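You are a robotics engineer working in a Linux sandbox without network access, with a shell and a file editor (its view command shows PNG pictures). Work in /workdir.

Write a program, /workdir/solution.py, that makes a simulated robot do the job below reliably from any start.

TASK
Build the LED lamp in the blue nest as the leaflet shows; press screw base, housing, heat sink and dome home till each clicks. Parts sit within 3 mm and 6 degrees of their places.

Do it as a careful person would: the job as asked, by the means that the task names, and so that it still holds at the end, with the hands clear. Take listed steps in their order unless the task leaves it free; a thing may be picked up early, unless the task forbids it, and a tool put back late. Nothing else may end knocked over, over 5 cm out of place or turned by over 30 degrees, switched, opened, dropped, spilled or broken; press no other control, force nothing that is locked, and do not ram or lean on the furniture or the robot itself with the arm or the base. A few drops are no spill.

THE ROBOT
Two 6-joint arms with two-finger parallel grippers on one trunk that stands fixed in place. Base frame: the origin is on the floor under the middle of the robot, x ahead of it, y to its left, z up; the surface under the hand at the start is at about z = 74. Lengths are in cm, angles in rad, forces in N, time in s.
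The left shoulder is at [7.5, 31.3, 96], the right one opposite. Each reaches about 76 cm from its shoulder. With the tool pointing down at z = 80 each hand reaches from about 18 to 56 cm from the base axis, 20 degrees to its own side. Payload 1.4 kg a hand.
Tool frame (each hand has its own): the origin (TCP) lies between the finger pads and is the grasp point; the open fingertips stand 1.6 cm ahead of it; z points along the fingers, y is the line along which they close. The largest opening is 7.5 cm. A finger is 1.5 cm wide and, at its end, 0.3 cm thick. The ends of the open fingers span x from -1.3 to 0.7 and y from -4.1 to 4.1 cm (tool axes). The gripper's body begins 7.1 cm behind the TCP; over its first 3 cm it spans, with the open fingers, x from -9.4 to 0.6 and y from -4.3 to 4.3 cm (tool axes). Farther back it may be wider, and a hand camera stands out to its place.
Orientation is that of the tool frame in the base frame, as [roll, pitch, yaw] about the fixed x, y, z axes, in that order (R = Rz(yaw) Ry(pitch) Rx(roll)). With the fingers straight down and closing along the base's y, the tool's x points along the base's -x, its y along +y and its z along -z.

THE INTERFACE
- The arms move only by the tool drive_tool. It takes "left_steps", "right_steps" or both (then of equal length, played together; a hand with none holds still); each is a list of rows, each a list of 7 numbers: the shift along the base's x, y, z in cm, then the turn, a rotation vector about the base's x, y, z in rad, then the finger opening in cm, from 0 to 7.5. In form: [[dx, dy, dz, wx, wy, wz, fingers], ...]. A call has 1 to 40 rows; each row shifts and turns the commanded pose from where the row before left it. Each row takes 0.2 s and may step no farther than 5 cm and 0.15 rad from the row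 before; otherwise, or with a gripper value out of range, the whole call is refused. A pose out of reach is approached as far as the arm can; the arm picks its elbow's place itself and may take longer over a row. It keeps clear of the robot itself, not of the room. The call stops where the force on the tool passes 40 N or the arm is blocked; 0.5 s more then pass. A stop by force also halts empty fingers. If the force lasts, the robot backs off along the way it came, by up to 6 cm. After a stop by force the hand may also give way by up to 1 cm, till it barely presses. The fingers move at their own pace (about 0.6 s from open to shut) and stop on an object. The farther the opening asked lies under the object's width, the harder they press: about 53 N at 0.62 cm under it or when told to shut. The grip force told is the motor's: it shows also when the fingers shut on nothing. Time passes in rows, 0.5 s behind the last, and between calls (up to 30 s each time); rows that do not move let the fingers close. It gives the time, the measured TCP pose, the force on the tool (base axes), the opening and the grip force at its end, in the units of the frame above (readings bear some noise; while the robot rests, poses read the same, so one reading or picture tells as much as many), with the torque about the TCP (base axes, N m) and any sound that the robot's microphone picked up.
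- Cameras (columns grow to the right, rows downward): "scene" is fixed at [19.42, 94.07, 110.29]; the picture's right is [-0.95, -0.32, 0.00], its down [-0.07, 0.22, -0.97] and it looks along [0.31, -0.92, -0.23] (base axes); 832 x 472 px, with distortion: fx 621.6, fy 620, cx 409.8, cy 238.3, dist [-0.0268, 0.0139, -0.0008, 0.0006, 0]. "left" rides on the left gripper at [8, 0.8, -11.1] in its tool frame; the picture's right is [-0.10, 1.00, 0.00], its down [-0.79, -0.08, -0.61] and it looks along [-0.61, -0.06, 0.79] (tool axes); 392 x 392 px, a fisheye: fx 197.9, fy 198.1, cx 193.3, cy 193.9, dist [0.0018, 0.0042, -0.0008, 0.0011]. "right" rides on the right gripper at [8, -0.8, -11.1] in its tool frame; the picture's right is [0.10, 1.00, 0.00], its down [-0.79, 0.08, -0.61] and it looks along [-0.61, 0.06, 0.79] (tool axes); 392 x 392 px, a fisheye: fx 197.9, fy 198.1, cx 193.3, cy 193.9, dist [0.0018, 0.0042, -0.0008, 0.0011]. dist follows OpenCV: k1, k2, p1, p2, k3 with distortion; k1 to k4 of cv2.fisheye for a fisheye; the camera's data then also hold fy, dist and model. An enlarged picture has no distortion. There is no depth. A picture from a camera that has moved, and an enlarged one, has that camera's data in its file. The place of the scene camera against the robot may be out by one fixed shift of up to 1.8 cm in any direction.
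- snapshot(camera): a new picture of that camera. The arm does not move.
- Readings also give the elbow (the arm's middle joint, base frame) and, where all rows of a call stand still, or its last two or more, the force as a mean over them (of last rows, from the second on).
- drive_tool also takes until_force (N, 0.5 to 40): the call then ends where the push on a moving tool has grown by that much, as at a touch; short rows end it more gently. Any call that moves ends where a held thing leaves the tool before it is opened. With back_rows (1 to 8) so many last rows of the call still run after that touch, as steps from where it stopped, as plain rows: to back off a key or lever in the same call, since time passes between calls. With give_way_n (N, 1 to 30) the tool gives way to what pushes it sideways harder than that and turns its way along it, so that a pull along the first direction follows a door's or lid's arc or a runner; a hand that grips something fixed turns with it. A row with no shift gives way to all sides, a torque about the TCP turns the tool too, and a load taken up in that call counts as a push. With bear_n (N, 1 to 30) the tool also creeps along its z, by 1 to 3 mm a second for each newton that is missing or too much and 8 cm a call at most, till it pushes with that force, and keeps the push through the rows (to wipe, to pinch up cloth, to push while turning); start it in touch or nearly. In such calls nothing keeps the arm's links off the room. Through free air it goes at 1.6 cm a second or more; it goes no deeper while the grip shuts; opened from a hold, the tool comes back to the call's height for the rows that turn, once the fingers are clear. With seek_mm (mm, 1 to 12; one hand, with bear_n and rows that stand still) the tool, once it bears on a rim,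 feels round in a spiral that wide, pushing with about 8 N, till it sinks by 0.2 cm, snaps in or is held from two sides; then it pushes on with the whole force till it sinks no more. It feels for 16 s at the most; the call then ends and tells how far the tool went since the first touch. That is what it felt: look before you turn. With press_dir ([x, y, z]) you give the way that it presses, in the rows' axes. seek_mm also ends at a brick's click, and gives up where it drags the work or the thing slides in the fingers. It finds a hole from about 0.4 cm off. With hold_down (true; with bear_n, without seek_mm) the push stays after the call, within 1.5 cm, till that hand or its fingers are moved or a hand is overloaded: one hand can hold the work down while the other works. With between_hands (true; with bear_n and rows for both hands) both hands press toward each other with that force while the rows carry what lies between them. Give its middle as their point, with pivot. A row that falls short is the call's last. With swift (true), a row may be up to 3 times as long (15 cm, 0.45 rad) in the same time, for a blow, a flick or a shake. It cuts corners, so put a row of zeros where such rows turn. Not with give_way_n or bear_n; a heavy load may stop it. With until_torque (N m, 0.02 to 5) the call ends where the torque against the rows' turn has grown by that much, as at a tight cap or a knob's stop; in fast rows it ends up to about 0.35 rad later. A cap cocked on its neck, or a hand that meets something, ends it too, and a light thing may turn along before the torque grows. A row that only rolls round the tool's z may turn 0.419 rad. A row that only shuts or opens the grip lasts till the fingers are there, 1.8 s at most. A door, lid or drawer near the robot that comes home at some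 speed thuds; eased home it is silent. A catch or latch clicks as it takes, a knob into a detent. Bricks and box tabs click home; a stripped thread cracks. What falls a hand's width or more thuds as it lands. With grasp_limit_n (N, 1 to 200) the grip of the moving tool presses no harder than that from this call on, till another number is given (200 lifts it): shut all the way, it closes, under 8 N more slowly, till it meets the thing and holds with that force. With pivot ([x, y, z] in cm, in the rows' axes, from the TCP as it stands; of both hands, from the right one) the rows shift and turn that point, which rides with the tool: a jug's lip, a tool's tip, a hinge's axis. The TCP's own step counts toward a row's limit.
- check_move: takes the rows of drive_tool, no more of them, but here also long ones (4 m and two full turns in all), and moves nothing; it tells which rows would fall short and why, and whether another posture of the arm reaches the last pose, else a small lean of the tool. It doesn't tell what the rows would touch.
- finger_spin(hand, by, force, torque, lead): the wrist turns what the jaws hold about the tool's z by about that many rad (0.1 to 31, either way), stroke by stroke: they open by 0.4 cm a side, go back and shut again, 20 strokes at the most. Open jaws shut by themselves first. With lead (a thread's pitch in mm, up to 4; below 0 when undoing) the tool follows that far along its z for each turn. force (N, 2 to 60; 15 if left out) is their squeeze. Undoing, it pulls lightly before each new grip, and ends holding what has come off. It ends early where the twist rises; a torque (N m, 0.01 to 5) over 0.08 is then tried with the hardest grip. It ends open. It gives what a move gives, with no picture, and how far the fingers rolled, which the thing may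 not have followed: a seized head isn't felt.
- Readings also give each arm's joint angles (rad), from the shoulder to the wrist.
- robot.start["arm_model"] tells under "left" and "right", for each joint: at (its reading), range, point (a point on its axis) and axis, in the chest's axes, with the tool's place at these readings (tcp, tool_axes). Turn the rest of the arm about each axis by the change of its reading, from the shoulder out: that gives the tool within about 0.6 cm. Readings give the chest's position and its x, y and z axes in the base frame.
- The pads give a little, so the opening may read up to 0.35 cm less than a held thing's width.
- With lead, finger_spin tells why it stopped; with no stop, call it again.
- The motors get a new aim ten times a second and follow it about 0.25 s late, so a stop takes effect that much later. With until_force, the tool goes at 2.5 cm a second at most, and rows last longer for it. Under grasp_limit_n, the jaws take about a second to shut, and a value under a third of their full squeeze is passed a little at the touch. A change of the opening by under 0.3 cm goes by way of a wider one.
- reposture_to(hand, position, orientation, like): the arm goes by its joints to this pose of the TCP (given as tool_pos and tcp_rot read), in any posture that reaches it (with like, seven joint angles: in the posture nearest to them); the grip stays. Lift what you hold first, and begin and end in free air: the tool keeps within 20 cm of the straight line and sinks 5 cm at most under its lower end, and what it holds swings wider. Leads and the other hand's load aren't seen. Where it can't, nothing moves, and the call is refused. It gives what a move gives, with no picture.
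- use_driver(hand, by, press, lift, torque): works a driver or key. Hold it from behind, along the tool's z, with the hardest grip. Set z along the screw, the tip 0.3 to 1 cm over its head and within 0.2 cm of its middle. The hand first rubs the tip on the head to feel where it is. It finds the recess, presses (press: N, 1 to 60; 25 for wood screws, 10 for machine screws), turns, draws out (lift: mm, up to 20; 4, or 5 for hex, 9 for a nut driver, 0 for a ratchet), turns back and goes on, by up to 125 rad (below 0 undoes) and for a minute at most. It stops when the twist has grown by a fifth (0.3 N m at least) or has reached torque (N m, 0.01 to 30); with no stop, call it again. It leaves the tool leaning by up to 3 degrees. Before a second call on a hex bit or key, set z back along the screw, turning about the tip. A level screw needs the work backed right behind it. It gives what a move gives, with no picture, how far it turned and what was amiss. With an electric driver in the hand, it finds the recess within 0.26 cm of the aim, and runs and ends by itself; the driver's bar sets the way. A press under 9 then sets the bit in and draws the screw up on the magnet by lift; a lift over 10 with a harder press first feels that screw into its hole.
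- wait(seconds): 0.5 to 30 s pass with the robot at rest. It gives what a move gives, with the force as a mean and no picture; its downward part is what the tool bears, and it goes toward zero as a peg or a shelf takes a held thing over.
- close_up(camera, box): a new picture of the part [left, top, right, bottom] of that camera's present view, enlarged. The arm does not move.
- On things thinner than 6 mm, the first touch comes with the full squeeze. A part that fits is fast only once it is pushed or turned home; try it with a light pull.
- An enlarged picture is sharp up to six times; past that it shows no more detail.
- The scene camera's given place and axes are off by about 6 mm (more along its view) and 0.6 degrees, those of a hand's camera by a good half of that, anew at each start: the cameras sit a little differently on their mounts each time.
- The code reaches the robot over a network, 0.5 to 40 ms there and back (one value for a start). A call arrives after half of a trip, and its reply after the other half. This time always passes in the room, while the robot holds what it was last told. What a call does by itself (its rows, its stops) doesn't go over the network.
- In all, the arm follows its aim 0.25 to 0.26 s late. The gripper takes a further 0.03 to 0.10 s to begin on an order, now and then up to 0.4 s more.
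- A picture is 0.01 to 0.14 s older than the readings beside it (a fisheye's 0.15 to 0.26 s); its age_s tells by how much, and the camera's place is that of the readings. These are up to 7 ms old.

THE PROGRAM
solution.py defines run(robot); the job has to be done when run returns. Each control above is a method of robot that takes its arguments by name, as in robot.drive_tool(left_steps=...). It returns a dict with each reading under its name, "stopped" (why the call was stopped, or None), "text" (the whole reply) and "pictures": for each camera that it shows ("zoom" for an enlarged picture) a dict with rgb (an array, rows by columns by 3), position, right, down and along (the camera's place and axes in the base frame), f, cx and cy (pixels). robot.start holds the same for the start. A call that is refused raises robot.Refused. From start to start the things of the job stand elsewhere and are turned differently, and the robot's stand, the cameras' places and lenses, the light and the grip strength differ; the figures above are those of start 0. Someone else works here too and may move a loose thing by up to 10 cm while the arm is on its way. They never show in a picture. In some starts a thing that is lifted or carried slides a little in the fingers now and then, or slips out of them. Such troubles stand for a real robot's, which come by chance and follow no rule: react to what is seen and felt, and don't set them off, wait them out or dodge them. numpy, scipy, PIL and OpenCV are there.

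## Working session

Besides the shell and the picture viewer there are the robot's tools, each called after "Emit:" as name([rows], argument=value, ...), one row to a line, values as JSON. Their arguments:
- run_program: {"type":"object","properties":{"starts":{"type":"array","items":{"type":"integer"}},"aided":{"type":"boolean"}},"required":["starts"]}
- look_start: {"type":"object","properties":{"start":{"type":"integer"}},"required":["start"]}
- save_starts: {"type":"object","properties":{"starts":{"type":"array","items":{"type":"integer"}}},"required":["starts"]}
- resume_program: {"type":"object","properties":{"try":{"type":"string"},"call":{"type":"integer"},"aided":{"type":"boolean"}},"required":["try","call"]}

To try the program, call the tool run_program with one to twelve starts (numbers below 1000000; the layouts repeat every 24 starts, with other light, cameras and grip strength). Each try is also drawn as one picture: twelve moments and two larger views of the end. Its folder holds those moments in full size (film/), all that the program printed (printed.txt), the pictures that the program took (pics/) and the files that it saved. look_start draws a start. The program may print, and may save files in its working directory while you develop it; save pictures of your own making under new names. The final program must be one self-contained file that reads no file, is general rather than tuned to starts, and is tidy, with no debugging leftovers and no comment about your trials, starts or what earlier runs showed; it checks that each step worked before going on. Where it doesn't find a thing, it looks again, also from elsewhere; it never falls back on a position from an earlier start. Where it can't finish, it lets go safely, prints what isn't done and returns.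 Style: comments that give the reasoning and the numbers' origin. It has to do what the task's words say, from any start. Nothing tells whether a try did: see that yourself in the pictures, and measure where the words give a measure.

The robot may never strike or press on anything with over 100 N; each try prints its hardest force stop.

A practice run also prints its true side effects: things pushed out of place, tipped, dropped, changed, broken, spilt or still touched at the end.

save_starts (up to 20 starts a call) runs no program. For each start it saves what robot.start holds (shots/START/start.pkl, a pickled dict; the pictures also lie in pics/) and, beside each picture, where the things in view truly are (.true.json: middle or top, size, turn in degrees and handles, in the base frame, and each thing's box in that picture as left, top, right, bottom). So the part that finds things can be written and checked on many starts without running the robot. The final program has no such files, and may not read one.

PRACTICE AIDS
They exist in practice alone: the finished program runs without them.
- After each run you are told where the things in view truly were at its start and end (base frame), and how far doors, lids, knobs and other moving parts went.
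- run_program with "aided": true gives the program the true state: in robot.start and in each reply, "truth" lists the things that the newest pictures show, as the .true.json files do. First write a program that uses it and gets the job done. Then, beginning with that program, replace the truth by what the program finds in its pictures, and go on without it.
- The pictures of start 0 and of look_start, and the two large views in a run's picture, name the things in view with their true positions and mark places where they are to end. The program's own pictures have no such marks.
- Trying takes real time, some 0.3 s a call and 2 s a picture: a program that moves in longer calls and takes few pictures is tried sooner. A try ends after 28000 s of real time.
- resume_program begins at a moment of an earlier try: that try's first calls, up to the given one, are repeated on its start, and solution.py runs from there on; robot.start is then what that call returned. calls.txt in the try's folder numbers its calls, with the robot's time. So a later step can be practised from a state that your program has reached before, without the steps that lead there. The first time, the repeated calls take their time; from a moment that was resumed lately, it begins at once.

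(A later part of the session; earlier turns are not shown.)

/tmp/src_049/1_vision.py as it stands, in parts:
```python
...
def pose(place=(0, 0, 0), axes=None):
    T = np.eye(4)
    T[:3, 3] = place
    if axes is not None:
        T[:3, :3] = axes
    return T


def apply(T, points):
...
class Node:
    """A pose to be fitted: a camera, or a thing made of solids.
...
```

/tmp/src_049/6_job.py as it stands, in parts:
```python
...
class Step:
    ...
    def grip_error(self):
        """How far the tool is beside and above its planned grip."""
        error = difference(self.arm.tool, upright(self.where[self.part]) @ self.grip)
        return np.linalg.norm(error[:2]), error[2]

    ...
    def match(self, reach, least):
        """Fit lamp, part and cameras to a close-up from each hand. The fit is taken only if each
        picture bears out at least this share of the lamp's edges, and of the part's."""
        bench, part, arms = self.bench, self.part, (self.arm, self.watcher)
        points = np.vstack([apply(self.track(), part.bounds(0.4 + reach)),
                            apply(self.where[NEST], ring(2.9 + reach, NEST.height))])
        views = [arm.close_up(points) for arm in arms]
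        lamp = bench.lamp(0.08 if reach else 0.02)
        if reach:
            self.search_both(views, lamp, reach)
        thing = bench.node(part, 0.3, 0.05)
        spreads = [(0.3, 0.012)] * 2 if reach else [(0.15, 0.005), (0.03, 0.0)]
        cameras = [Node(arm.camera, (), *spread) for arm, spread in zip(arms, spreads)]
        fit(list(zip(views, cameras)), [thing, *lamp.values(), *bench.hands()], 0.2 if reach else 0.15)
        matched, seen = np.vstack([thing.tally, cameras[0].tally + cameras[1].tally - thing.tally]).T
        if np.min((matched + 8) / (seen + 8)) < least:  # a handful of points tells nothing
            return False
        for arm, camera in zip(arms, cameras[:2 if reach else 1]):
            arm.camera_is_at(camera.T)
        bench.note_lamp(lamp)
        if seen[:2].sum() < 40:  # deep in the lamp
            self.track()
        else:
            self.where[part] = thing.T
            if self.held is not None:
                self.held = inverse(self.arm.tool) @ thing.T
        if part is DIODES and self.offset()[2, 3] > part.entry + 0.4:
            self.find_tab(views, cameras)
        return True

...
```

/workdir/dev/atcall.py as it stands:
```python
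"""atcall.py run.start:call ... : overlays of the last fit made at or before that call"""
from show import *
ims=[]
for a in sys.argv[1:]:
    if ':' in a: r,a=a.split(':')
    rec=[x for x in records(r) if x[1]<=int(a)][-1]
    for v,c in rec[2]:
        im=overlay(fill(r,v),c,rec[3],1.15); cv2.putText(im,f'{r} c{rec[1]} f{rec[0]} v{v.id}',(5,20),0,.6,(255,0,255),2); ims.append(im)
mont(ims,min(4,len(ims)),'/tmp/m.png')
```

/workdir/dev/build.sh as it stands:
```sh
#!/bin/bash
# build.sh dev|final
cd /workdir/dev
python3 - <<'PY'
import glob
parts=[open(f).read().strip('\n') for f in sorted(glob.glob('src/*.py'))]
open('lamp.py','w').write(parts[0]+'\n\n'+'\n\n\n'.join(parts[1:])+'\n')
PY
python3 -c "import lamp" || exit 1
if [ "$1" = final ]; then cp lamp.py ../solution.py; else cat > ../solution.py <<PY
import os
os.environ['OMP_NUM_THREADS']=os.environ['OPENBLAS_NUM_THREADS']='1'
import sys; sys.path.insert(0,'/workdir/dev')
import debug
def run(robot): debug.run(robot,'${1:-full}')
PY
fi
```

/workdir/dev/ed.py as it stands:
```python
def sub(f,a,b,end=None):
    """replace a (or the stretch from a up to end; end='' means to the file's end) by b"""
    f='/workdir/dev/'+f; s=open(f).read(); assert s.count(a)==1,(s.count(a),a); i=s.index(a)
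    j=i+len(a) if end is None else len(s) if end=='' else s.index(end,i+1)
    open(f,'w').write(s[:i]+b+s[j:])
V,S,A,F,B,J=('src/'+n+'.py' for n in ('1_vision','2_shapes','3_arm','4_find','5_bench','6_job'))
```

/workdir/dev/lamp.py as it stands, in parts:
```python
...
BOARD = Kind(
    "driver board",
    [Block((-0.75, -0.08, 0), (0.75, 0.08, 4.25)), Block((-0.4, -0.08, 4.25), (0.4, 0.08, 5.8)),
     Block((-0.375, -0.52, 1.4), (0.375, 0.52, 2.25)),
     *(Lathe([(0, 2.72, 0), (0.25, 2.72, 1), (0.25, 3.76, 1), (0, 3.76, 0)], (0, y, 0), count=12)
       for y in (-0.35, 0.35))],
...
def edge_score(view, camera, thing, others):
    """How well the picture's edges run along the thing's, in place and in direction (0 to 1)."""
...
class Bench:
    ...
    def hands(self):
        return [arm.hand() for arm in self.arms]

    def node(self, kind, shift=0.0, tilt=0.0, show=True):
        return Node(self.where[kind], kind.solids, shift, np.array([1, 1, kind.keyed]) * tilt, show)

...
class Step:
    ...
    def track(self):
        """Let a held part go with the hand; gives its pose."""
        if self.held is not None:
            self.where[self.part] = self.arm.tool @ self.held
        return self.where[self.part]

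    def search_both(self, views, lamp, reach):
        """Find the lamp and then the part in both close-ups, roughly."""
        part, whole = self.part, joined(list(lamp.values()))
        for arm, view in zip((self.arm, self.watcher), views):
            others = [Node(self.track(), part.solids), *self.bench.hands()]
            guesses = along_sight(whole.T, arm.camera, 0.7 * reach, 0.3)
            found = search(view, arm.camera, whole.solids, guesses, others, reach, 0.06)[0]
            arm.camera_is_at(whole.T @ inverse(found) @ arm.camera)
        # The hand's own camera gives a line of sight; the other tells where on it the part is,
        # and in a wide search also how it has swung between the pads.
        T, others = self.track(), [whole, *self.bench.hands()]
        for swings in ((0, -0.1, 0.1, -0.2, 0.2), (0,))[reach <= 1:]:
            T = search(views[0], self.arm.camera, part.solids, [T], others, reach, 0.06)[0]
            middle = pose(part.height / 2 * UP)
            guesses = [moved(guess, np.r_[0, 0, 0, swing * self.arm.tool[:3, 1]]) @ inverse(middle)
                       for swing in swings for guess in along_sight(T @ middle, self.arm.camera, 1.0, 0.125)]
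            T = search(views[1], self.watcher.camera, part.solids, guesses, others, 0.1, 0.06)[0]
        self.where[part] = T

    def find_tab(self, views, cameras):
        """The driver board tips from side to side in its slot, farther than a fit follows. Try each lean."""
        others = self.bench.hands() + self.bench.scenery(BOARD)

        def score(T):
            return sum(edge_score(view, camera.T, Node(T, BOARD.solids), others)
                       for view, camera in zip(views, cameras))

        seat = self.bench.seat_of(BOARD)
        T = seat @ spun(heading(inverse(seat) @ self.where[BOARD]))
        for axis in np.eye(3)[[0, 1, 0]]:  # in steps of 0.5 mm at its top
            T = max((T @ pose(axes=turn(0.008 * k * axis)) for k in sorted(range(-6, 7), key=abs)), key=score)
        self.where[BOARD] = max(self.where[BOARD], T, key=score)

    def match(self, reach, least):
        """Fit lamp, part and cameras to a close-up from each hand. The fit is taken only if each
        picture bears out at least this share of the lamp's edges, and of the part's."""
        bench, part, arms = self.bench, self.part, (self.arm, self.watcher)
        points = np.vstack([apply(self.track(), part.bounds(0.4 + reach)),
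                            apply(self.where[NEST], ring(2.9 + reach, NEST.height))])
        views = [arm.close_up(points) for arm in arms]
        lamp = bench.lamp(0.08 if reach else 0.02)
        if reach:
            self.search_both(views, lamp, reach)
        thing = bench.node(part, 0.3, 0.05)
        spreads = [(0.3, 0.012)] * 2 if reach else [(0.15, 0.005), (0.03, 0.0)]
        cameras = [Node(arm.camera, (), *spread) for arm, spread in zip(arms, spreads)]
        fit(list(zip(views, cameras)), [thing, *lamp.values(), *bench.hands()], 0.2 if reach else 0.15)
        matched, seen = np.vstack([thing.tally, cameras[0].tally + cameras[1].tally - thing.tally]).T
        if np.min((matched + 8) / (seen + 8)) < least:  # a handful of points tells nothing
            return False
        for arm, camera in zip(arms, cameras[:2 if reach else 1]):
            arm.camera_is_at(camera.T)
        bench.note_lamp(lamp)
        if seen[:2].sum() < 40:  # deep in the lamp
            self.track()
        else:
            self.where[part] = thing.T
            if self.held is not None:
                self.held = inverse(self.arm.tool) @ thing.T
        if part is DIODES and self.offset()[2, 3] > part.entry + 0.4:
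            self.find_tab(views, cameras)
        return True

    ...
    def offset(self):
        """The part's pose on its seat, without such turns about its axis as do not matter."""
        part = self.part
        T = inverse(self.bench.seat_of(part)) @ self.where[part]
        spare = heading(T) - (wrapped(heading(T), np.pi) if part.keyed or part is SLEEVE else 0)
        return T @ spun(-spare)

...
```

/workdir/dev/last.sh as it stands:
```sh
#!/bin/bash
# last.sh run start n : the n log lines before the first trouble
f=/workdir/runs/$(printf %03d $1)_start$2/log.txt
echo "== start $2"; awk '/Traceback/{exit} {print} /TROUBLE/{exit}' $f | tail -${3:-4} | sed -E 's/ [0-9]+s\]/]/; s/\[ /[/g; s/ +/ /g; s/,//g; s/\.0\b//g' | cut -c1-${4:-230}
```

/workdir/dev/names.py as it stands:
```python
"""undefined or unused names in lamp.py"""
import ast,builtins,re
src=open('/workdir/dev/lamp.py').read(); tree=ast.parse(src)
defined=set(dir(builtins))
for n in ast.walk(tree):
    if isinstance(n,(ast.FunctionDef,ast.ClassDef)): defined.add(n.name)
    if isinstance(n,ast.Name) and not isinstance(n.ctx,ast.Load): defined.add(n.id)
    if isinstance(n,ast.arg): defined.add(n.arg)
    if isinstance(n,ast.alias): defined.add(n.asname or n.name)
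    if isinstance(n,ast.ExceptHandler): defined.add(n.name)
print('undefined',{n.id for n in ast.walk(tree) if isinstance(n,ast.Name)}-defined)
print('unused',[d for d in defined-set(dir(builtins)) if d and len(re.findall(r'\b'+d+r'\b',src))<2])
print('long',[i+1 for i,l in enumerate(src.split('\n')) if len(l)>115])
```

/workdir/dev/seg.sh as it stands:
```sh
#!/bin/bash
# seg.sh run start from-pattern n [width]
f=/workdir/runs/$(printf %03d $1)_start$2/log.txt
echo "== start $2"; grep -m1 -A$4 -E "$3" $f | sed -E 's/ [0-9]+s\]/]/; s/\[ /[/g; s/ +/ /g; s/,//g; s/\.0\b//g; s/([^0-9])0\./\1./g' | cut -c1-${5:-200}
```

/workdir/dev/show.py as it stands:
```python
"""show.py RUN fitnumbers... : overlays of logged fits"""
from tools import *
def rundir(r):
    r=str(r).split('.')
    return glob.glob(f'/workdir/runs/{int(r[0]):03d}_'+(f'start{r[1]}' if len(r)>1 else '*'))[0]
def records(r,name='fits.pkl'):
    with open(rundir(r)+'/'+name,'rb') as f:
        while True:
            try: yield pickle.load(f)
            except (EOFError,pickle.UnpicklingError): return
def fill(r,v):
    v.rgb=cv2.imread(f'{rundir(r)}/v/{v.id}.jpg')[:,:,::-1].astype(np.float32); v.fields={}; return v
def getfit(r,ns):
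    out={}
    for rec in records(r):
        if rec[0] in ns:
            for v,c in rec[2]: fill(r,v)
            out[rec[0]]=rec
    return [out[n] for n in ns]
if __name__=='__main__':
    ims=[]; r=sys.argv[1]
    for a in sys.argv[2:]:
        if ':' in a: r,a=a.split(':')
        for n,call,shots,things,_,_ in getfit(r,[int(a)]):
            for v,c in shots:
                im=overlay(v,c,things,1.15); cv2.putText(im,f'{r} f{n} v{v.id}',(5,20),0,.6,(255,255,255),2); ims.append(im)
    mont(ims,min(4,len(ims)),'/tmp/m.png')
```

```bash
cd /workdir/dev && ./last.sh 49 148 22 215; ./seg.sh 49 148 TROUBLE 26 170 | grep -v "go "; OMP_NUM_THREADS=1 python3 atcall.py 49.148:332 335 343 362
```

```text
== start 148
[304] meas [-0.07 -0.03] h1.96 rot [0.5 -0.2 -0.3] lead [0.05 0.02 -0.22] F [1 1 0] held [2.68 -0.06 5.81] o0.08 L0.2 f209 100/117 84/95 399/458 374/423 TRUE [51 10] z80.8 tilt0 yaw91
[307] meas [-0.17 -0.04] h1.12 rot [0.2 0 -0.6] lead [0.23 0.06 0.29] F [3 0 -0] held [2.66 -0.05 5.76] o0.08 L0.2 f210 74/85 63/71 374/459 359/416 TRUE [50.9 10] z80 tilt0 yaw91
[310] meas [0.13 -0.06] h0.73 rot [-0.4 0.2 -0.5] lead [0.06 0.11 -0.51] F [-0 1 1] held [2.68 -0.06 5.79] o0.08 L0.2 f211 58/69 51/57 361/472 337/414 TRUE [51.1 9.9] z79.6 tilt1 yaw91
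[313] NOMATCH 0 0.62 f212 19/52 18/31 369/459 368/433
[315] NOMATCH 1 0.55 f213 24/45 9/23 413/473 386/428
[316] sight_nest left True [-0.44 -0.68 -0.29] [-1.39 5.14 -0.06] f214 0.93
[317] sight_nest right True [0.50 -1.97 -0.62] [-3.49 0.91 -3.30] f215 0.91
[319] NOMATCH 1.5 0.5 f216 42/172 29/175 386/453 358/409
[321] meas [0.07 0.20] h0.42 rot [-0.6 0 -0.2] lead [0.04 0.32 -0.41] F [3 0 1] held [2.67 0.05 5.34] o0.08 L0.1 f217 24/44 12/25 399/467 373/415 TRUE [51.1 9.9] z78.9 tilt1 yaw91
[324] NOMATCH 0 0.62 f218 20/38 11/24 413/463 380/425
[326] NOMATCH 1 0.55 f219 32/90 5/11 391/451 395/445
[327] sight_nest left True [-0.31 -0.41 -0.18] [-1.41 5.02 0.24] f220 0.93
[328] sight_nest right True [0.47 -1.98 -0.63] [-3.51 0.89 -3.34] f221 0.91
[330] NOMATCH 1.5 0.5 f222 23/79 12/42 417/484 385/437
[332] meas [0.19 -0.17] h0.39 rot [-0.6 0.3 0.3] lead [-0.01 -0.06 -0.64] F [-5 -1 1] held [2.28 0.01 5.50] o0.08 L0.2 f223 12/31 11/19 410/468 370/419 TRUE [51.1 10] z78.8 tilt0 yaw91
[335] NOMATCH 0 0.62 f224 15/26 5/14 414/452 370/413
[337] NOMATCH 1 0.55 f225 21/67 13/36 425/469 378/425
[338] sight_nest left True [-0.37 -0.63 -0.15] [-1.43 5.03 0.09] f226 0.93
[339] sight_nest right True [0.50 -1.96 -0.62] [-3.47 0.81 -3.31] f227 0.91
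[341] NOMATCH 1.5 0.5 f228 34/124 47/154 383/448 361/411
[343] NOMATCH 0.5 0.42 f229 19/62 14/37 408/462 371/418
[343] TROUBLE the driver board is not to be made out at the lamp
== start 148
[343] TROUBLE the driver board is not to be made out at the lamp
[345] RELEASE driver board
[352] sight_nest left True [-.30 -.46 -.24] [-1.30 5.13 .22] f230 .85
[354] NOMATCH .4 .62 f231 63/151 37/121 416/484 372/417
[356] NOMATCH 1 .55 f232 62/154 32/118 420/499 375/427
[357] sight_nest left True [-.31 -.46 -.24] [-1.33 5.08 .28] f233 .86
[358] sight_nest right True [.42 -1.93 -.61] [-3.49 .89 -3.24] f234 .91
[360] NOMATCH 1.5 .5 f235 45/113 37/98 391/465 374/434
[362] meas [-1.29 .37] h-1.55 rot [.4 -2.2 -1] lead [.17 .06 .10] F [-1 -0 -0] held [5.60 -.42 10.43] o7.50 L.2 f236 53/114 34/91 408/455 380/429 TRUE [51 10] z78.8 tilt0
[362] INSPECT driver board False off[.81 1.07 -1.55] rot[.41 -2.18 -.97] [-.81 -1.06 3.26] lean[2.13 .52] yaw178.7 TRUE [51 10] z78.8 tilt0 yaw91
[366] NOMATCH .8 .62 f237 54/109 28/79 370/445 379/432
[368] NOMATCH 1 .55 f238 54/109 29/79 381/455 379/433
[369] sight_nest left True [-.37 -.62 -.26] [-1.34 5.39 .01] f239 .93
[370] sight_nest right True [.42 -1.92 -.62] [-3.51 .88 -3.23] f240 .93
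[372] NOMATCH 1.5 .5 f241 50/109 32/79 395/459 382/436
[374] meas [-1.34 .34] h-1.56 rot [.8 -2 -1.9] lead [.21 .14 .26] F [5 -1 -1] held [4.19 .00 8.80] o1.80 L.1 f242 52/108 31/78 373/442 371/430 TRUE [51 10] z78.8 tilt0 ya
[377] NOMATCH .8 .62 f243 51/107 15/61 397/449 385/433
[379] NOMATCH 1 .55 f244 52/101 21/58 393/451 392/441
[380] sight_nest left True [-.26 -.47 -.14] [-1.42 5.09 .22] f245 .92
[381] sight_nest right True [.42 -1.92 -.62] [-3.54 .88 -3.21] f246 .91
[383] NOMATCH 1.5 .5 f247 55/106 18/62 387/459 386/436
[385] meas [-1.28 .12] h-1.61 rot [2.5 .4 -2.9] lead [-.34 .36 -.89] F [-8 -1 0] held [3.71 -.74 8.06] o1.80 L.1 f248 56/102 22/59 387/441 391/441 TRUE [51.1 10] z78.8 ti
[388] NOMATCH .8 .62 f249 51/99 24/69 387/444 393/448
[390] NOMATCH 1 .55 f250 48/99 24/69 394/447 397/449
[391] sight_nest left True [-.16 -.37 -.09] [-1.48 4.87 .32] f251 .94
```

View /tmp/m.png

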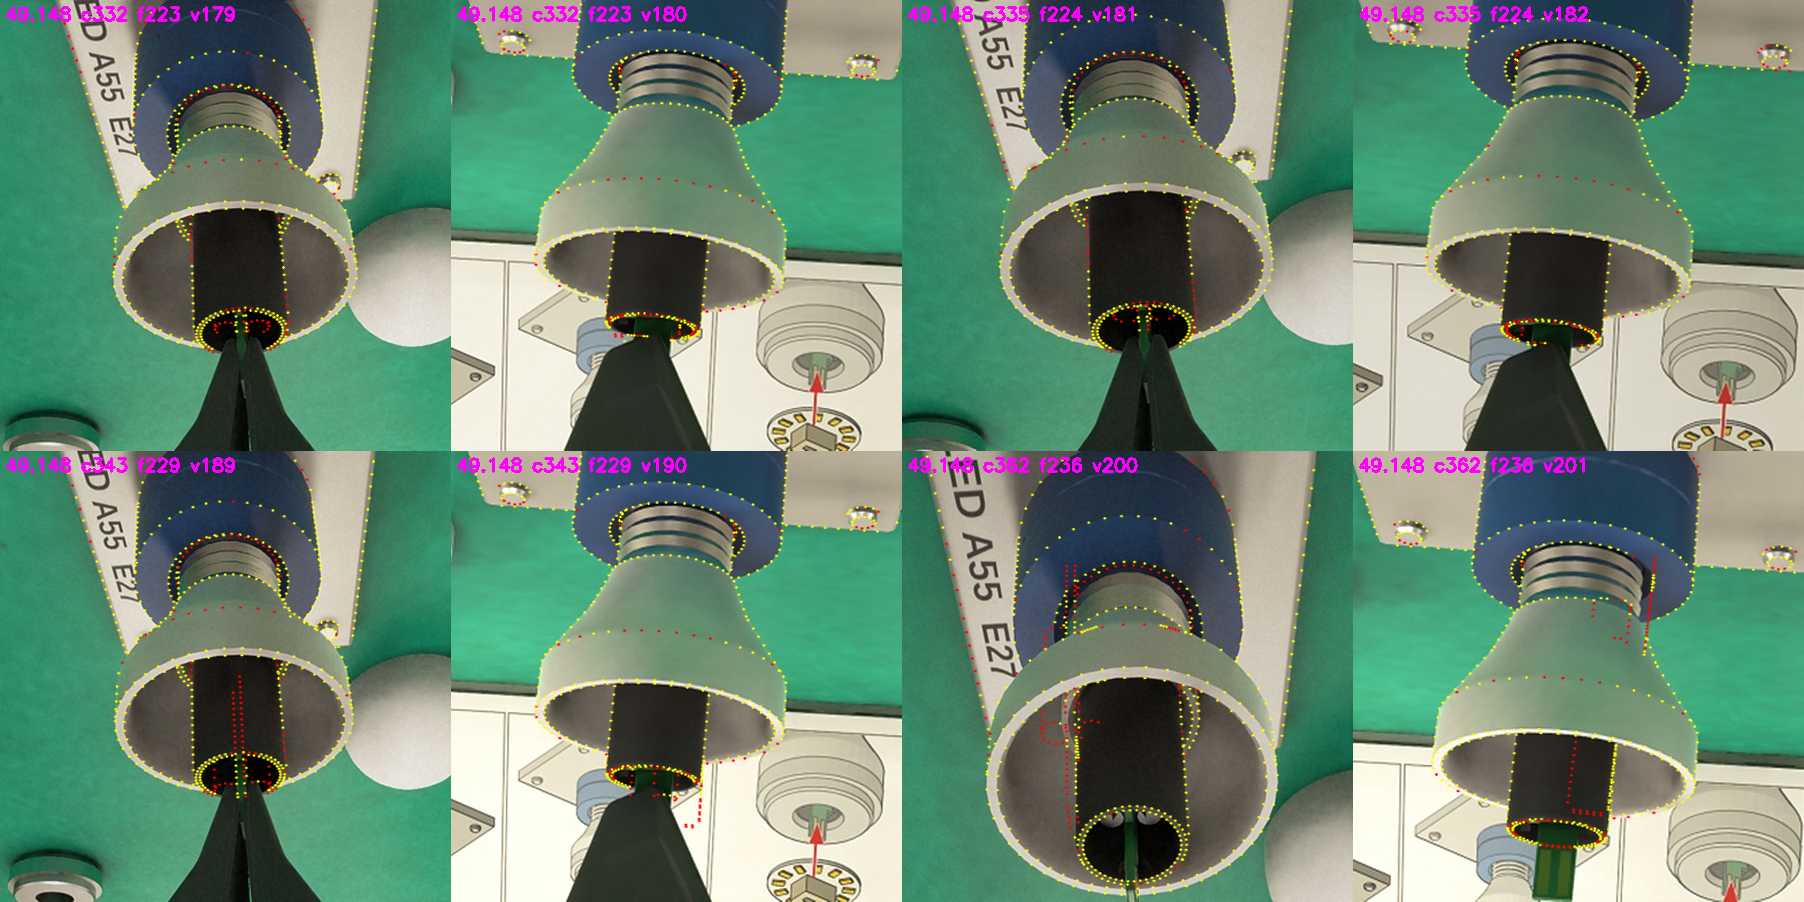

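```bash
cd /workdir/dev && python3 - <<'PY'
from ed import *
sub(J,"    def search_both(self, views, lamp, reach):",'''    def sunk(self):
        """Whether the part is the driver board, so deep in the sleeve that only its tab shows."""
        return self.part is BOARD and self.at_lamp and self.offset()[2, 3] < 0.8

    def search_both(self, views, lamp, reach):
        """Find the lamp and then the part in both close-ups, roughly. Gives the part's pose."""
''',"        part, whole = self.part, joined")
sub(J,"        # The hand's own camera gives a line of sight;",'''        T, others = self.track(), [whole, *self.bench.hands()]
        if self.sunk():  # a free search would find its few edges anywhere
            return self.find_tab(views) if self.held is None else T
        # The hand's own camera gives a line of sight; the other tells where on it the part is,
        # and in a wide search also how it has swung between the pads.
''',"        for swings in")
sub(J,"        self.where[part] = T\n\n    def find_tab(self, views, cameras):","        return T\n\n    def find_tab(self, views):")
sub(J,"""edge_score(view, camera.T, Node(T, BOARD.solids), others)
                       for view, camera in zip(views, cameras))""","""edge_score(view, arm.camera, Node(T, BOARD.solids), others)
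                       for view, arm in zip(views, (self.arm, self.watcher)))""")
sub(J,"        self.where[BOARD] = max(self.where[BOARD], T, key=score)","        return max(self.where[BOARD], T, key=score)")
sub(J,"        if reach:\n            self.search_both(views, lamp, reach)\n        thing = bench.node(part, 0.3, 0.05)\n",
"""        guess = self.search_both(views, lamp, reach) if reach else self.where[part]
        # The tab of a sunk board is hidden by the fingers that hold it.
        thing = Node(guess, part.solids, 0.3, np.array([1, 1, part.keyed]) * 0.05,
                     show=self.held is None or not self.sunk())
""")
sub(J,"        if seen[:2].sum() < 40:  # deep in the lamp\n","        if seen[:2].sum() < 40:\n")
sub(J,"            self.find_tab(views, cameras)","            self.where[BOARD] = self.find_tab(views)")
PY
./build.sh full; python3 names.py; ./last.sh 49 152 26 175 | grep -v "go "; sed -n '/^class Node/,/^def /p' src/1_vision.py
```

```text
undefined set()
unused []
long []
== start 152
[155] sight drisl:0.87/73.9 [55.16 2.57 73.88] lean[0.30 -1.03] yaw0 tool [54.63 2.51 85.30] TRUE [55.2 3.8] z74 tilt0 yaw-13 f99
[156] sight drisl:0.97/73.9 [55.15 2.60 73.90] lean[0.41 -1.19] yaw0 tool [54.63 2.51 85.30] TRUE [55.2 3.8] z74 tilt0 yaw-13 f100
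[156] ribs v87 yaw -16 ev 0.17 rival 0.04 elev 46 TRUE [55.2 3.8] z74 tilt0 yaw-13
[156] PLAN driver sleeve left yaw 20 tilt 27 endyaw -54
[159] sight_nest left True [0.02 -0.23 -0.64] [1.84 4.37 0.25] f101 0.90
[160] sight drisl:0.82/73.9 [55.09 2.61 73.86] lean[1.13 -0.15] yaw-16 tool [55.00 2.60 82.02] TRUE [55.2 3.8] z74 tilt0 yaw-13 f103
[163] sight drisl:0.82/73.8 [55.13 2.59 73.83] lean[1.28 -0.16] yaw-16 tool [54.65 2.39 80.61] TRUE [55.2 3.8] z74 tilt0 yaw-13 f104
[165] sight drisl:0.82/74.1 [55.31 2.84 74.08] lean[1.11 -0.07] yaw-16 tool [54.94 2.72 79.09] TRUE [55.2 3.8] z74 tilt0 yaw-13 f105
[167] sight drisl:0.83/73.8 [54.89 2.32 73.76] lean[1.12 -0.07] yaw-16 tool [54.45 2.21 78.56] TRUE [55.2 3.8] z74 tilt0 yaw-13 f106
[167] ROUND driver sleeve [0.06 -0.08]
[170] sight drisl:0.79/73.9 [55.07 2.65 73.88] lean[0.98 0.31] yaw-16 tool [54.60 2.46 78.39] TRUE [55.2 3.8] z74 tilt1 yaw-13 f107
[173] sight drisl:0.82/73.9 [55.27 2.84 73.89] lean[1.15 -0.07] yaw-16 tool [54.74 2.67 78.54] TRUE [55.2 3.8] z74 tilt0 yaw-13 f108
[175] sight drisl:0.82/73.9 [55.11 2.63 73.86] lean[1.18 -0.09] yaw-16 tool [54.73 2.39 78.83] TRUE [55.2 3.8] z74 tilt0 yaw-13 f109
[175] ROUND driver sleeve [0.10 0.10]
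[178] sight drisl:0.71/74.1 [55.07 2.52 74.09] lean[1.94 -1.25] yaw-16 tool [54.93 2.28 79.45] TRUE [55.3 3.6] z74.1 tilt3 yaw-13 f110
[181] sight drisl:0.87/73.6 [54.96 2.40 73.64] lean[1.53 -0.09] yaw-16 tool [54.62 2.29 78.75] TRUE [55.3 3.7] z74 tilt0 yaw-13 f111
[183] sight drisl:0.85/73.7 [55.14 2.73 73.73] lean[1.37 -0.08] yaw-16 tool [54.59 2.66 78.52] TRUE [55.3 3.7] z74 tilt0 yaw-13 f112
[185] sight drisl:0.83/74 [55.08 2.48 73.97] lean[1.26 -0.02] yaw-16 tool [54.69 2.29 78.96] TRUE [55.3 3.7] z74 tilt0 yaw-13 f113
[187] sight drisl:0.81/73.8 [55.09 2.62 73.82] lean[1.22 -0.11] yaw-16 tool [54.68 2.42 78.82] TRUE [55.3 3.7] z74 tilt0 yaw-13 f114
[189] sight drisl:0.83/73.8 [55.11 2.60 73.82] lean[1.25 -0.04] yaw-16 tool [54.71 2.38 78.84] TRUE [55.3 3.7] z74 tilt0 yaw-13 f115
[191] sight drisl:0.82/73.9 [55.24 2.88 73.88] lean[1.22 -0.05] yaw-16 tool [54.84 2.69 78.72] TRUE [55.3 3.7] z74 tilt0 yaw-13 f116
[191] ROUND driver sleeve [0.03 -0.03]
[194] sight drisl:0.84/74 [55.01 2.64 73.98] lean[1.14 0.86] yaw-16 tool [54.67 2.55 78.54] TRUE [55.2 3.8] z74.1 tilt1 yaw-13 f117
[194] TROUBLE the fingers get no good hold of the driver sleeve
class Node:
    """A pose to be fitted: a camera, or a thing made of solids.

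    shift (cm) and tilt (rad) say how far it may lie from the first guess, as one
    number or one for each axis; with no shift the pose is taken as known.
    """

    def __init__(self, T, solids=(), shift=0.0, tilt=0.0, show=True):
        self.T, self.guess = T.copy(), T.copy()
        self.solids, self.show = solids, show
        self.spread = np.r_[np.ones(3) * shift, np.ones(3) * tilt] + 1e-6
        self.free = np.any(shift)
        self.tally = np.zeros((1, 2))  # for each picture: its edge points borne out, and those in sight

    @property
    def quality(self):
        """The share of its visible edge points that the pictures bear out."""
        matched, seen = self.tally.sum(axis=0)
        return matched / max(seen, 20)

    def edges(self, eye):
        points, tangents = zip(*(solid.edges(apply(inverse(self.T), eye)) for solid in self.solids))
        return apply(self.T, np.vstack(points)), np.vstack(tangents) @ self.T[:3, :3].T

    def depth(self, eye, rays):
        eye, rays = apply(inverse(self.T), eye), rays @ self.T[:3, :3]
        return np.min([solid.depth(eye, rays) for solid in self.solids], axis=0)


def joined(nodes, shift=0.0, tilt=0.0):
```

```bash
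cd /workdir/dev && python3 - <<'PY'
from ed import *
sub(J,"    def search_both(self, views, lamp, reach):",'''    def covered(self):
        """Whether the fingers hide even that tab."""
        return self.sunk() and self.grip_error()[1] < 0.6

    def search_both(self, views, lamp, reach):''')
sub(J,"return self.find_tab(views) if self.held is None else T","return T if self.covered() else self.find_tab(views)")
sub(J,"        # The tab of a sunk board is hidden","        thing = Node(guess, part.solids, 0.3, np.array([1, 1, part.keyed]) * 0.05, show=not self.covered())\n","        spreads = ")
PY
./build.sh full; python3 names.py; sed -n '/def sunk/,/def measure/p' src/6_job.py
```

```text
undefined set()
unused []
long []
    def sunk(self):
        """Whether the part is the driver board, so deep in the sleeve that only its tab shows."""
        return self.part is BOARD and self.at_lamp and self.offset()[2, 3] < 0.8

    def covered(self):
        """Whether the fingers hide even that tab."""
        return self.sunk() and self.grip_error()[1] < 0.6

    def search_both(self, views, lamp, reach):
        """Find the lamp and then the part in both close-ups, roughly. Gives the part's pose."""
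        part, whole = self.part, joined(list(lamp.values()))
        for arm, view in zip((self.arm, self.watcher), views):
            others = [Node(self.track(), part.solids), *self.bench.hands()]
            guesses = along_sight(whole.T, arm.camera, 0.7 * reach, 0.3)
            found = search(view, arm.camera, whole.solids, guesses, others, reach, 0.06)[0]
            arm.camera_is_at(whole.T @ inverse(found) @ arm.camera)
        T, others = self.track(), [whole, *self.bench.hands()]
        if self.sunk():  # a free search would find its few edges anywhere
            return T if self.covered() else self.find_tab(views)
        # The hand's own camera gives a line of sight; the other tells where on it the part is,
        # and in a wide search also how it has swung between the pads.
        for swings in ((0, -0.1, 0.1, -0.2, 0.2), (0,))[reach <= 1:]:
            T = search(views[0], self.arm.camera, part.solids, [T], others, reach, 0.06)[0]
            middle = pose(part.height / 2 * UP)
            guesses = [moved(guess, np.r_[0, 0, 0, swing * self.arm.tool[:3, 1]]) @ inverse(middle)
                       for swing in swings for guess in along_sight(T @ middle, self.arm.camera, 1.0, 0.125)]
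            T = search(views[1], self.watcher.camera, part.solids, guesses, others, 0.1, 0.06)[0]
        return T

    def find_tab(self, views):
        """The driver board tips from side to side in its slot, farther than a fit follows. Try each lean."""
        others = self.bench.hands() + self.bench.scenery(BOARD)

        def score(T):
            return sum(edge_score(view, arm.camera, Node(T, BOARD.solids), others)
                       for view, arm in zip(views, (self.arm, self.watcher)))

        seat = self.bench.seat_of(BOARD)
        T = seat @ spun(heading(inverse(seat) @ self.where[BOARD]))
        for axis in np.eye(3)[[0, 1, 0]]:  # in steps of 0.5 mm at its top
            T = max((T @ pose(axes=turn(0.008 * k * axis)) for k in sorted(range(-6, 7), key=abs)), key=score)
        return max(self.where[BOARD], T, key=score)

    def match(self, reach, least):
        """Fit lamp, part and cameras to a close-up from each hand. The fit is taken only if each
        picture bears out at least this share of the lamp's edges, and of the part's."""
        bench, part, arms = self.bench, self.part, (self.arm, self.watcher)
        points = np.vstack([apply(self.track(), part.bounds(0.4 + reach)),
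                            apply(self.where[NEST], ring(2.9 + reach, NEST.height))])
        views = [arm.close_up(points) for arm in arms]
        lamp = bench.lamp(0.08 if reach else 0.02)
        guess = self.search_both(views, lamp, reach) if reach else self.where[part]
        thing = Node(guess, part.solids, 0.3, np.array([1, 1, part.keyed]) * 0.05, show=not self.covered())
        spreads = [(0.3, 0.012)] * 2 if reach else [(0.15, 0.005), (0.03, 0.0)]
        cameras = [Node(arm.camera, (), *spread) for arm, spread in zip(arms, spreads)]
        fit(list(zip(views, cameras)), [thing, *lamp.values(), *bench.hands()], 0.2 if reach else 0.15)
        matched, seen = np.vstack([thing.tally, cameras[0].tally + cameras[1].tally - thing.tally]).T
        if np.min((matched + 8) / (seen + 8)) < least:  # a handful of points tells nothing
            return False
        for arm, camera in zip(arms, cameras[:2 if reach else 1]):
            arm.camera_is_at(camera.T)
        bench.note_lamp(lamp)
        if seen[:2].sum() < 40:
            self.track()
        else:
            self.where[part] = thing.T
            if self.held is not None:
                self.held = inverse(self.arm.tool) @ thing.T
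        if part is DIODES and self.offset()[2, 3] > part.entry + 0.4:
            self.where[BOARD] = self.find_tab(views)
        return True

    def measure(self, reach=0.0):
```

Emit:
run_program(starts=[148,124,168,169,170,171,173,174,175,176,177,178], aided=true)

```text
start 148: the program ran to its end; ended at 573 s after 583 calls; force stops 0; side effects: none; picture: runs/050_start148/film.png
truly, at the start (base frame, cm): driver sleeve middle [52.2, -5.6, 76.2], turned -127.0 degrees; driver board middle [45.6, 32.3, 77.7], turned -101.0 degrees; diode board middle [46.6, 37.4, 76.3], turned -101.0 degrees; screw base middle [64.2, 6.4, 75.3], turned -175.0 degrees; lamp housing middle [40.6, 12.1, 76.1], turned 91.0 degrees; heat sink middle [38.6, -13.6, 75.0], turned 59.0 degrees; diffuser dome middle [57.7, 6.1, 75.9], turned 18.0 degrees; parts holder middle [45.6, 32.3, 75.0], turned -101.0 degrees
truly, at the end (base frame, cm): driver sleeve middle [51.1, 9.9, 81.0], turned -88.0 degrees; screw base middle [51.0, 10.0, 77.3], turned -178.0 degrees; lamp housing middle [51.0, 10.0, 79.9], turned 92.0 degrees; heat sink middle [51.0, 10.0, 82.5], turned 74.0 degrees; diffuser dome middle [51.0, 10.0, 84.8], turned 13.0 degrees; parts holder middle [45.5, 32.2, 75.0], turned -102.0 degrees
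The lamp is built; all four catches hold.
real 760s cpu 50s done 7

start 124: the program ran to its end; ended at 564 s after 559 calls; force stops 0; side effects: none; picture: runs/050_start124/film.png
truly, at the start (base frame, cm): driver sleeve middle [52.2, -5.6, 76.2], turned -127.0 degrees; driver board middle [45.6, 32.3, 77.7], turned -101.0 degrees; diode board middle [46.6, 37.4, 76.3], turned -101.0 degrees; screw base middle [64.2, 6.4, 75.3], turned -175.0 degrees; lamp housing middle [40.6, 12.1, 76.1], turned 91.0 degrees; heat sink middle [38.6, -13.6, 75.0], turned 59.0 degrees; diffuser dome middle [57.7, 6.1, 75.9], turned 18.0 degrees; parts holder middle [45.6, 32.3, 75.0], turned -101.0 degrees
truly, at the end (base frame, cm): driver sleeve middle [51.0, 10.0, 81.0], turned -85.0 degrees; screw base middle [51.0, 10.0, 77.3], turned -173.0 degrees; lamp housing middle [51.0, 10.0, 79.9], turned 96.0 degrees; heat sink middle [51.0, 10.0, 82.5], turned 77.0 degrees; diffuser dome middle [51.0, 10.0, 84.8], turned 8.0 degrees; parts holder middle [45.5, 32.3, 75.0], turned -101.0 degrees
The lamp is built; all four catches hold.
real 721s cpu 47s done 7

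start 168: the program ran to its end; ended at 560 s after 560 calls; force stops 0; side effects: none; picture: runs/050_start168/film.png
truly, at the start (base frame, cm): driver sleeve middle [56.1, 6.1, 76.2], turned -142.0 degrees; driver board middle [52.2, 27.2, 77.7], turned -110.0 degrees; diode board middle [53.9, 32.1, 76.3], turned -110.0 degrees; screw base middle [32.2, 14.1, 75.3], turned 134.0 degrees; lamp housing middle [46.1, 13.4, 76.1], turned 85.0 degrees; heat sink middle [37.6, -4.6, 75.0], turned -111.0 degrees; diffuser dome middle [44.8, -16.3, 75.9], turned -89.0 degrees; parts holder middle [52.2, 27.2, 75.0], turned -110.0 degrees
truly, at the end (base frame, cm): driver sleeve middle [51.0, 5.0, 81.0], turned -86.0 degrees; driver board middle [51.0, 4.9, 81.7], turned 94.0 degrees; screw base middle [51.0, 5.0, 77.3], turned 138.0 degrees; lamp housing middle [51.0, 5.0, 79.9], turned 82.0 degrees; heat sink middle [51.0, 5.0, 82.5], turned -90.0 degrees; diffuser dome middle [51.0, 5.0, 84.8], turned -70.0 degrees; parts holder middle [52.1, 27.2, 75.0], turned -110.0 degrees
The lamp is built; all four catches hold.
real 719s cpu 45s done 7

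start 169: the program ran to its end; ended at 612 s after 628 calls; force stops 0; side effects: none; picture: runs/050_start169/film.png
truly, at the start (base frame, cm): driver sleeve middle [33.8, -28.3, 76.2], turned -19.0 degrees; driver board middle [48.8, 15.6, 77.7], turned -103.0 degrees; diode board middle [49.9, 20.7, 76.3], turned -103.0 degrees; screw base middle [26.4, 16.2, 75.3], turned 82.0 degrees; lamp housing middle [47.0, -25.2, 76.1], turned 115.0 degrees; heat sink middle [33.7, 2.6, 75.0], turned -5.0 degrees; diffuser dome middle [26.7, -9.1, 75.9], turned -170.0 degrees; parts holder middle [48.8, 15.6, 75.0], turned -103.0 degrees; leaflet middle [69.2, -6.5, 87.3], turned -98.0 degrees
truly, at the end (base frame, cm): driver sleeve middle [46.0, -5.0, 81.0], turned 93.0 degrees; driver board middle [46.0, -5.0, 81.7], turned -87.0 degrees; diode board middle [45.9, -5.0, 84.1], turned -88.0 degrees; screw base middle [46.0, -5.0, 77.3], turned 104.0 degrees; lamp housing middle [46.0, -5.0, 79.9], turned 141.0 degrees; heat sink middle [46.0, -5.0, 82.5], turned -21.0 degrees; diffuser dome middle [46.0, -5.0, 84.8], turned 159.0 degrees; parts holder middle [48.8, 15.6, 75.0], turned -103.0 degrees
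The lamp is built; all four catches hold.
real 824s cpu 53s done 7

start 170: the program ran to its end; ended at 523 s after 553 calls; force stops 0; side effects: none; picture: runs/050_start170/film.png
truly, at the start (base frame, cm): driver sleeve middle [58.6, 6.5, 76.2], turned 54.0 degrees; driver board middle [49.7, 23.1, 77.7], turned -98.0 degrees; diode board middle [50.4, 28.2, 76.3], turned -98.0 degrees; screw base middle [40.1, -7.2, 75.3], turned 163.0 degrees; lamp housing middle [46.1, -15.8, 76.1], turned 50.0 degrees; heat sink middle [31.4, -3.4, 75.0], turned 56.0 degrees; diffuser dome middle [37.8, 8.3, 75.9], turned -123.0 degrees; parts holder middle [49.7, 23.1, 75.0], turned -98.0 degrees
truly, at the end (base frame, cm): driver sleeve middle [46.0, 0.0, 81.0], turned 88.0 degrees; driver board middle [46.1, -0.1, 81.7], turned -92.0 degrees; diode board middle [46.1, 0.0, 84.1], turned -93.0 degrees; screw base middle [46.0, 0.0, 77.3], turned 165.0 degrees; lamp housing middle [46.0, 0.0, 79.9], turned 64.0 degrees; heat sink middle [46.0, 0.0, 82.5], turned 45.0 degrees; diffuser dome middle [46.0, 0.0, 84.8], turned -129.0 degrees; parts holder middle [49.6, 23.1, 75.0], turned -99.0 degrees
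The lamp is built; all four catches hold.
real 702s cpu 45s done 7

start 171: the program ran to its end; ended at 518 s after 514 calls; force stops 0; side effects: none; picture: runs/050_start171/film.png
truly, at the start (base frame, cm): driver sleeve middle [29.4, -26.7, 76.2], turned 151.0 degrees; driver board middle [53.1, 12.6, 77.7], turned -123.0 degrees; diode board middle [55.9, 17.0, 76.3], turned -123.0 degrees; screw base middle [42.0, 8.7, 75.3], turned 168.0 degrees; lamp housing middle [45.4, -18.2, 76.1], turned 97.0 degrees; heat sink middle [36.6, -14.7, 75.0], turned 82.0 degrees; diffuser dome middle [53.7, -23.0, 75.9], turned 177.0 degrees; parts holder middle [53.1, 12.6, 75.0], turned -123.0 degrees
truly, at the end (base frame, cm): driver sleeve middle [46.0, -5.0, 81.0], turned 101.0 degrees; driver board middle [46.0, -5.0, 81.7], turned 101.0 degrees; diode board middle [45.9, -5.0, 84.1], turned -80.0 degrees; screw base middle [46.0, -5.0, 77.3], turned 166.0 degrees; lamp housing middle [46.0, -5.0, 79.9], turned 121.0 degrees; heat sink middle [46.0, -5.0, 82.5], turned 96.0 degrees; diffuser dome middle [46.0, -5.0, 84.8], turned -149.0 degrees; parts holder middle [53.0, 12.7, 75.0], turned -123.0 degrees
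Trouble: the screw base is not where it was seen.
The lamp is built; all four catches hold.
real 708s cpu 50s done 7

start 173: the program ran to its end; ended at 501 s after 501 calls; force stops 0; side effects: none; picture: runs/050_start173/film.png
truly, at the start (base frame, cm): driver sleeve middle [57.8, 4.6, 76.2], turned 119.0 degrees; driver board middle [49.2, 25.3, 77.7], turned -99.0 degrees; diode board middle [50.1, 30.4, 76.3], turned -99.0 degrees; screw base middle [31.0, 2.5, 75.3], turned 7.0 degrees; lamp housing middle [46.6, -9.8, 76.1], turned 3.0 degrees; heat sink middle [30.4, -8.6, 75.0], turned 0.0 degrees; diffuser dome middle [34.4, 9.5, 75.9], turned 63.0 degrees
truly, at the end (base frame, cm): driver sleeve middle [46.0, 5.0, 81.0], turned 90.0 degrees; driver board middle [46.1, 5.0, 81.7], turned 90.0 degrees; diode board middle [46.0, 5.0, 84.1], turned -90.0 degrees; screw base middle [46.0, 5.0, 77.3], turned 20.0 degrees; lamp housing middle [46.0, 5.0, 79.9], turned 17.0 degrees; heat sink middle [46.0, 5.0, 82.5], turned -2.0 degrees; diffuser dome middle [46.0, 5.0, 84.8], turned 66.0 degrees; parts holder middle [49.3, 25.3, 75.0], turned -100.0 degrees
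The lamp is built; all four catches hold.
real 677s cpu 44s done 7

start 174: the program ran to its end; ended at 566 s after 599 calls; force stops 0; side effects: none; picture: runs/050_start174/film.png
truly, at the start (base frame, cm): driver sleeve middle [48.7, -17.2, 76.2], turned 99.0 degrees; driver board middle [38.4, 24.4, 77.7], turned -63.0 degrees; diode board middle [36.1, 29.0, 76.3], turned -63.0 degrees; screw base middle [54.0, 1.4, 75.3], turned -164.0 degrees; lamp housing middle [62.9, 16.5, 76.1], turned 38.0 degrees; heat sink middle [38.0, 8.3, 75.0], turned -52.0 degrees; diffuser dome middle [62.1, -1.7, 75.9], turned -120.0 degrees; parts holder middle [38.4, 24.4, 75.0], turned -63.0 degrees
truly, at the end (base frame, cm): driver sleeve middle [50.9, 10.0, 81.0], turned 93.0 degrees; driver board middle [51.0, 10.0, 81.7], turned -87.0 degrees; diode board middle [51.0, 10.0, 84.1], turned -91.0 degrees; screw base middle [51.0, 10.0, 77.3], turned -144.0 degrees; lamp housing middle [51.0, 10.0, 79.9], turned 32.0 degrees; heat sink middle [51.0, 10.0, 82.5], turned -43.0 degrees; diffuser dome middle [51.0, 10.0, 84.8], turned -127.0 degrees; parts holder middle [38.2, 24.4, 75.0], turned -65.0 degrees
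Trouble: the screw base is not where it was seen.
The lamp is built; all four catches hold.
real 793s cpu 54s done 7

start 175: the program ran to its end; ended at 512 s after 499 calls; force stops 0; side effects: none; picture: runs/050_start175/film.png
truly, at the start (base frame, cm): driver sleeve middle [39.8, 11.0, 76.2], turned -155.0 degrees; driver board middle [54.0, 19.7, 77.7], turned -118.0 degrees; diode board middle [56.4, 24.3, 76.3], turned -118.0 degrees; screw base middle [54.2, -20.7, 75.3], turned -148.0 degrees; lamp housing middle [40.1, -24.2, 76.1], turned -67.0 degrees; heat sink middle [46.2, -13.0, 75.0], turned -129.0 degrees; diffuser dome middle [30.8, 2.6, 75.9], turned -105.0 degrees
truly, at the end (base frame, cm): driver sleeve middle [46.1, 0.0, 81.0], turned -91.0 degrees; driver board middle [46.0, 0.0, 81.7], turned 88.0 degrees; diode board middle [46.0, 0.0, 84.1], turned -91.0 degrees; screw base middle [46.0, 0.0, 77.3], turned -124.0 degrees; lamp housing middle [46.0, 0.0, 79.9], turned -41.0 degrees; heat sink middle [46.0, 0.0, 82.5], turned -116.0 degrees; diffuser dome middle [46.0, 0.0, 84.8], turned -95.0 degrees; parts holder middle [54.0, 19.7, 75.0], turned -118.0 degrees
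The lamp is built; all four catches hold.
real 660s cpu 43s done 7

start 176: the program ran to its end; ended at 493 s after 493 calls; force stops 0; side effects: none; picture: runs/050_start176/film.png
truly, at the start (base frame, cm): driver sleeve middle [55.2, 3.8, 76.2], turned -13.0 degrees; driver board middle [49.0, 24.4, 77.7], turned -90.0 degrees; diode board middle [49.0, 29.6, 76.3], turned -90.0 degrees; screw base middle [56.4, 24.3, 75.3], turned 88.0 degrees; lamp housing middle [34.6, -8.5, 76.1], turned 50.0 degrees; heat sink middle [54.0, -17.3, 75.0], turned -99.0 degrees; diffuser dome middle [47.6, -8.5, 75.9], turned 100.0 degrees; parts holder middle [49.0, 24.4, 75.0], turned -90.0 degrees
truly, at the end (base frame, cm): driver sleeve middle [46.0, 5.0, 81.0], turned -89.0 degrees; driver board middle [46.0, 5.0, 81.7], turned -90.0 degrees; diode board middle [46.0, 5.0, 84.1], turned -90.0 degrees; screw base middle [46.0, 5.0, 77.3], turned 63.0 degrees; lamp housing middle [46.0, 5.0, 79.9], turned 56.0 degrees; heat sink middle [46.0, 5.0, 82.5], turned -73.0 degrees; diffuser dome middle [46.0, 5.0, 84.8], turned 115.0 degrees; parts holder middle [48.9, 24.4, 75.0], turned -91.0 degrees
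The lamp is built; all four catches hold.
real 683s cpu 44s done 7

start 177: the program ran to its end; ended at 567 s after 609 calls; force stops 0; side effects: none; picture: runs/050_start177/film.png
truly, at the start (base frame, cm): driver sleeve middle [39.5, -11.9, 76.2], turned 34.0 degrees; driver board middle [40.2, 6.4, 77.7], turned -107.0 degrees; diode board middle [41.8, 11.4, 76.3], turned -107.0 degrees; screw base middle [32.1, -10.9, 75.3], turned 55.0 degrees; lamp housing middle [56.1, 9.2, 76.1], turned -43.0 degrees; heat sink middle [49.9, -20.7, 75.0], turned -103.0 degrees; diffuser dome middle [51.2, -38.0, 75.9], turned 152.0 degrees; parts holder middle [40.2, 6.4, 75.0], turned -107.0 degrees
truly, at the end (base frame, cm): driver sleeve middle [51.0, -5.0, 81.0], turned 85.0 degrees; driver board middle [51.0, -5.0, 81.7], turned -95.0 degrees; diode board middle [51.0, -5.0, 84.1], turned -95.0 degrees; screw base middle [51.0, -5.0, 77.3], turned 43.0 degrees; lamp housing middle [51.0, -5.0, 79.9], turned -63.0 degrees; heat sink middle [51.0, -5.0, 82.5], turned -90.0 degrees; diffuser dome middle [51.0, -5.0, 84.8], turned -171.0 degrees; parts holder middle [40.2, 6.4, 75.0], turned -107.0 degrees
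The lamp is built; all four catches hold.
real 804s cpu 56s done 7

start 178: the program ran to its end; ended at 672 s after 502 calls; force stops 0; side effects: none; picture: runs/050_start178/film.png
truly, at the start (base frame, cm): driver sleeve middle [45.5, -9.9, 76.2], turned 47.0 degrees; driver board middle [43.7, 21.7, 77.7], turned -119.0 degrees; diode board middle [46.2, 26.3, 76.3], turned -119.0 degrees; screw base middle [63.1, 7.5, 75.3], turned -155.0 degrees; lamp housing middle [63.2, -1.8, 76.1], turned 23.0 degrees; heat sink middle [34.4, -18.7, 75.0], turned -59.0 degrees; diffuser dome middle [44.3, -17.4, 75.9], turned 97.0 degrees; parts holder middle [43.7, 21.7, 75.0], turned -119.0 degrees
truly, at the end (base frame, cm): driver sleeve middle [45.5, -9.9, 76.2], turned 47.0 degrees; driver board middle [43.7, 21.7, 77.7], turned -119.0 degrees; diode board middle [46.2, 26.3, 76.3], turned -119.0 degrees; screw base middle [66.2, 16.3, 75.3], turned -170.0 degrees; lamp housing middle [63.2, -1.8, 76.1], turned 23.0 degrees; heat sink middle [34.4, -18.7, 75.0], turned -59.0 degrees; diffuser dome middle [44.3, -17.4, 75.9], turned 97.0 degrees; parts holder middle [43.7, 21.7, 75.0], turned -119.0 degrees
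Trouble: the screw base is not where it was seen.
Trouble: the screw base is nowhere to be seen.
Trouble: the screw base is nowhere to be seen.
Trouble: the screw base is nowhere to be seen.
Trouble: the screw base is nowhere to be seen.
Trouble: the screw base is nowhere to be seen.
Trouble: the screw base is nowhere to be seen.
Trouble: the screw base is nowhere to be seen.
Trouble: the screw base is nowhere to be seen.
Trouble: the screw base is nowhere to be seen.
Trouble: the screw base could not be seated.
Not home: screw base, lamp housing, driver sleeve, driver board, heat sink, diode board, diffuser dome.
real 825s cpu 146s done 0
```

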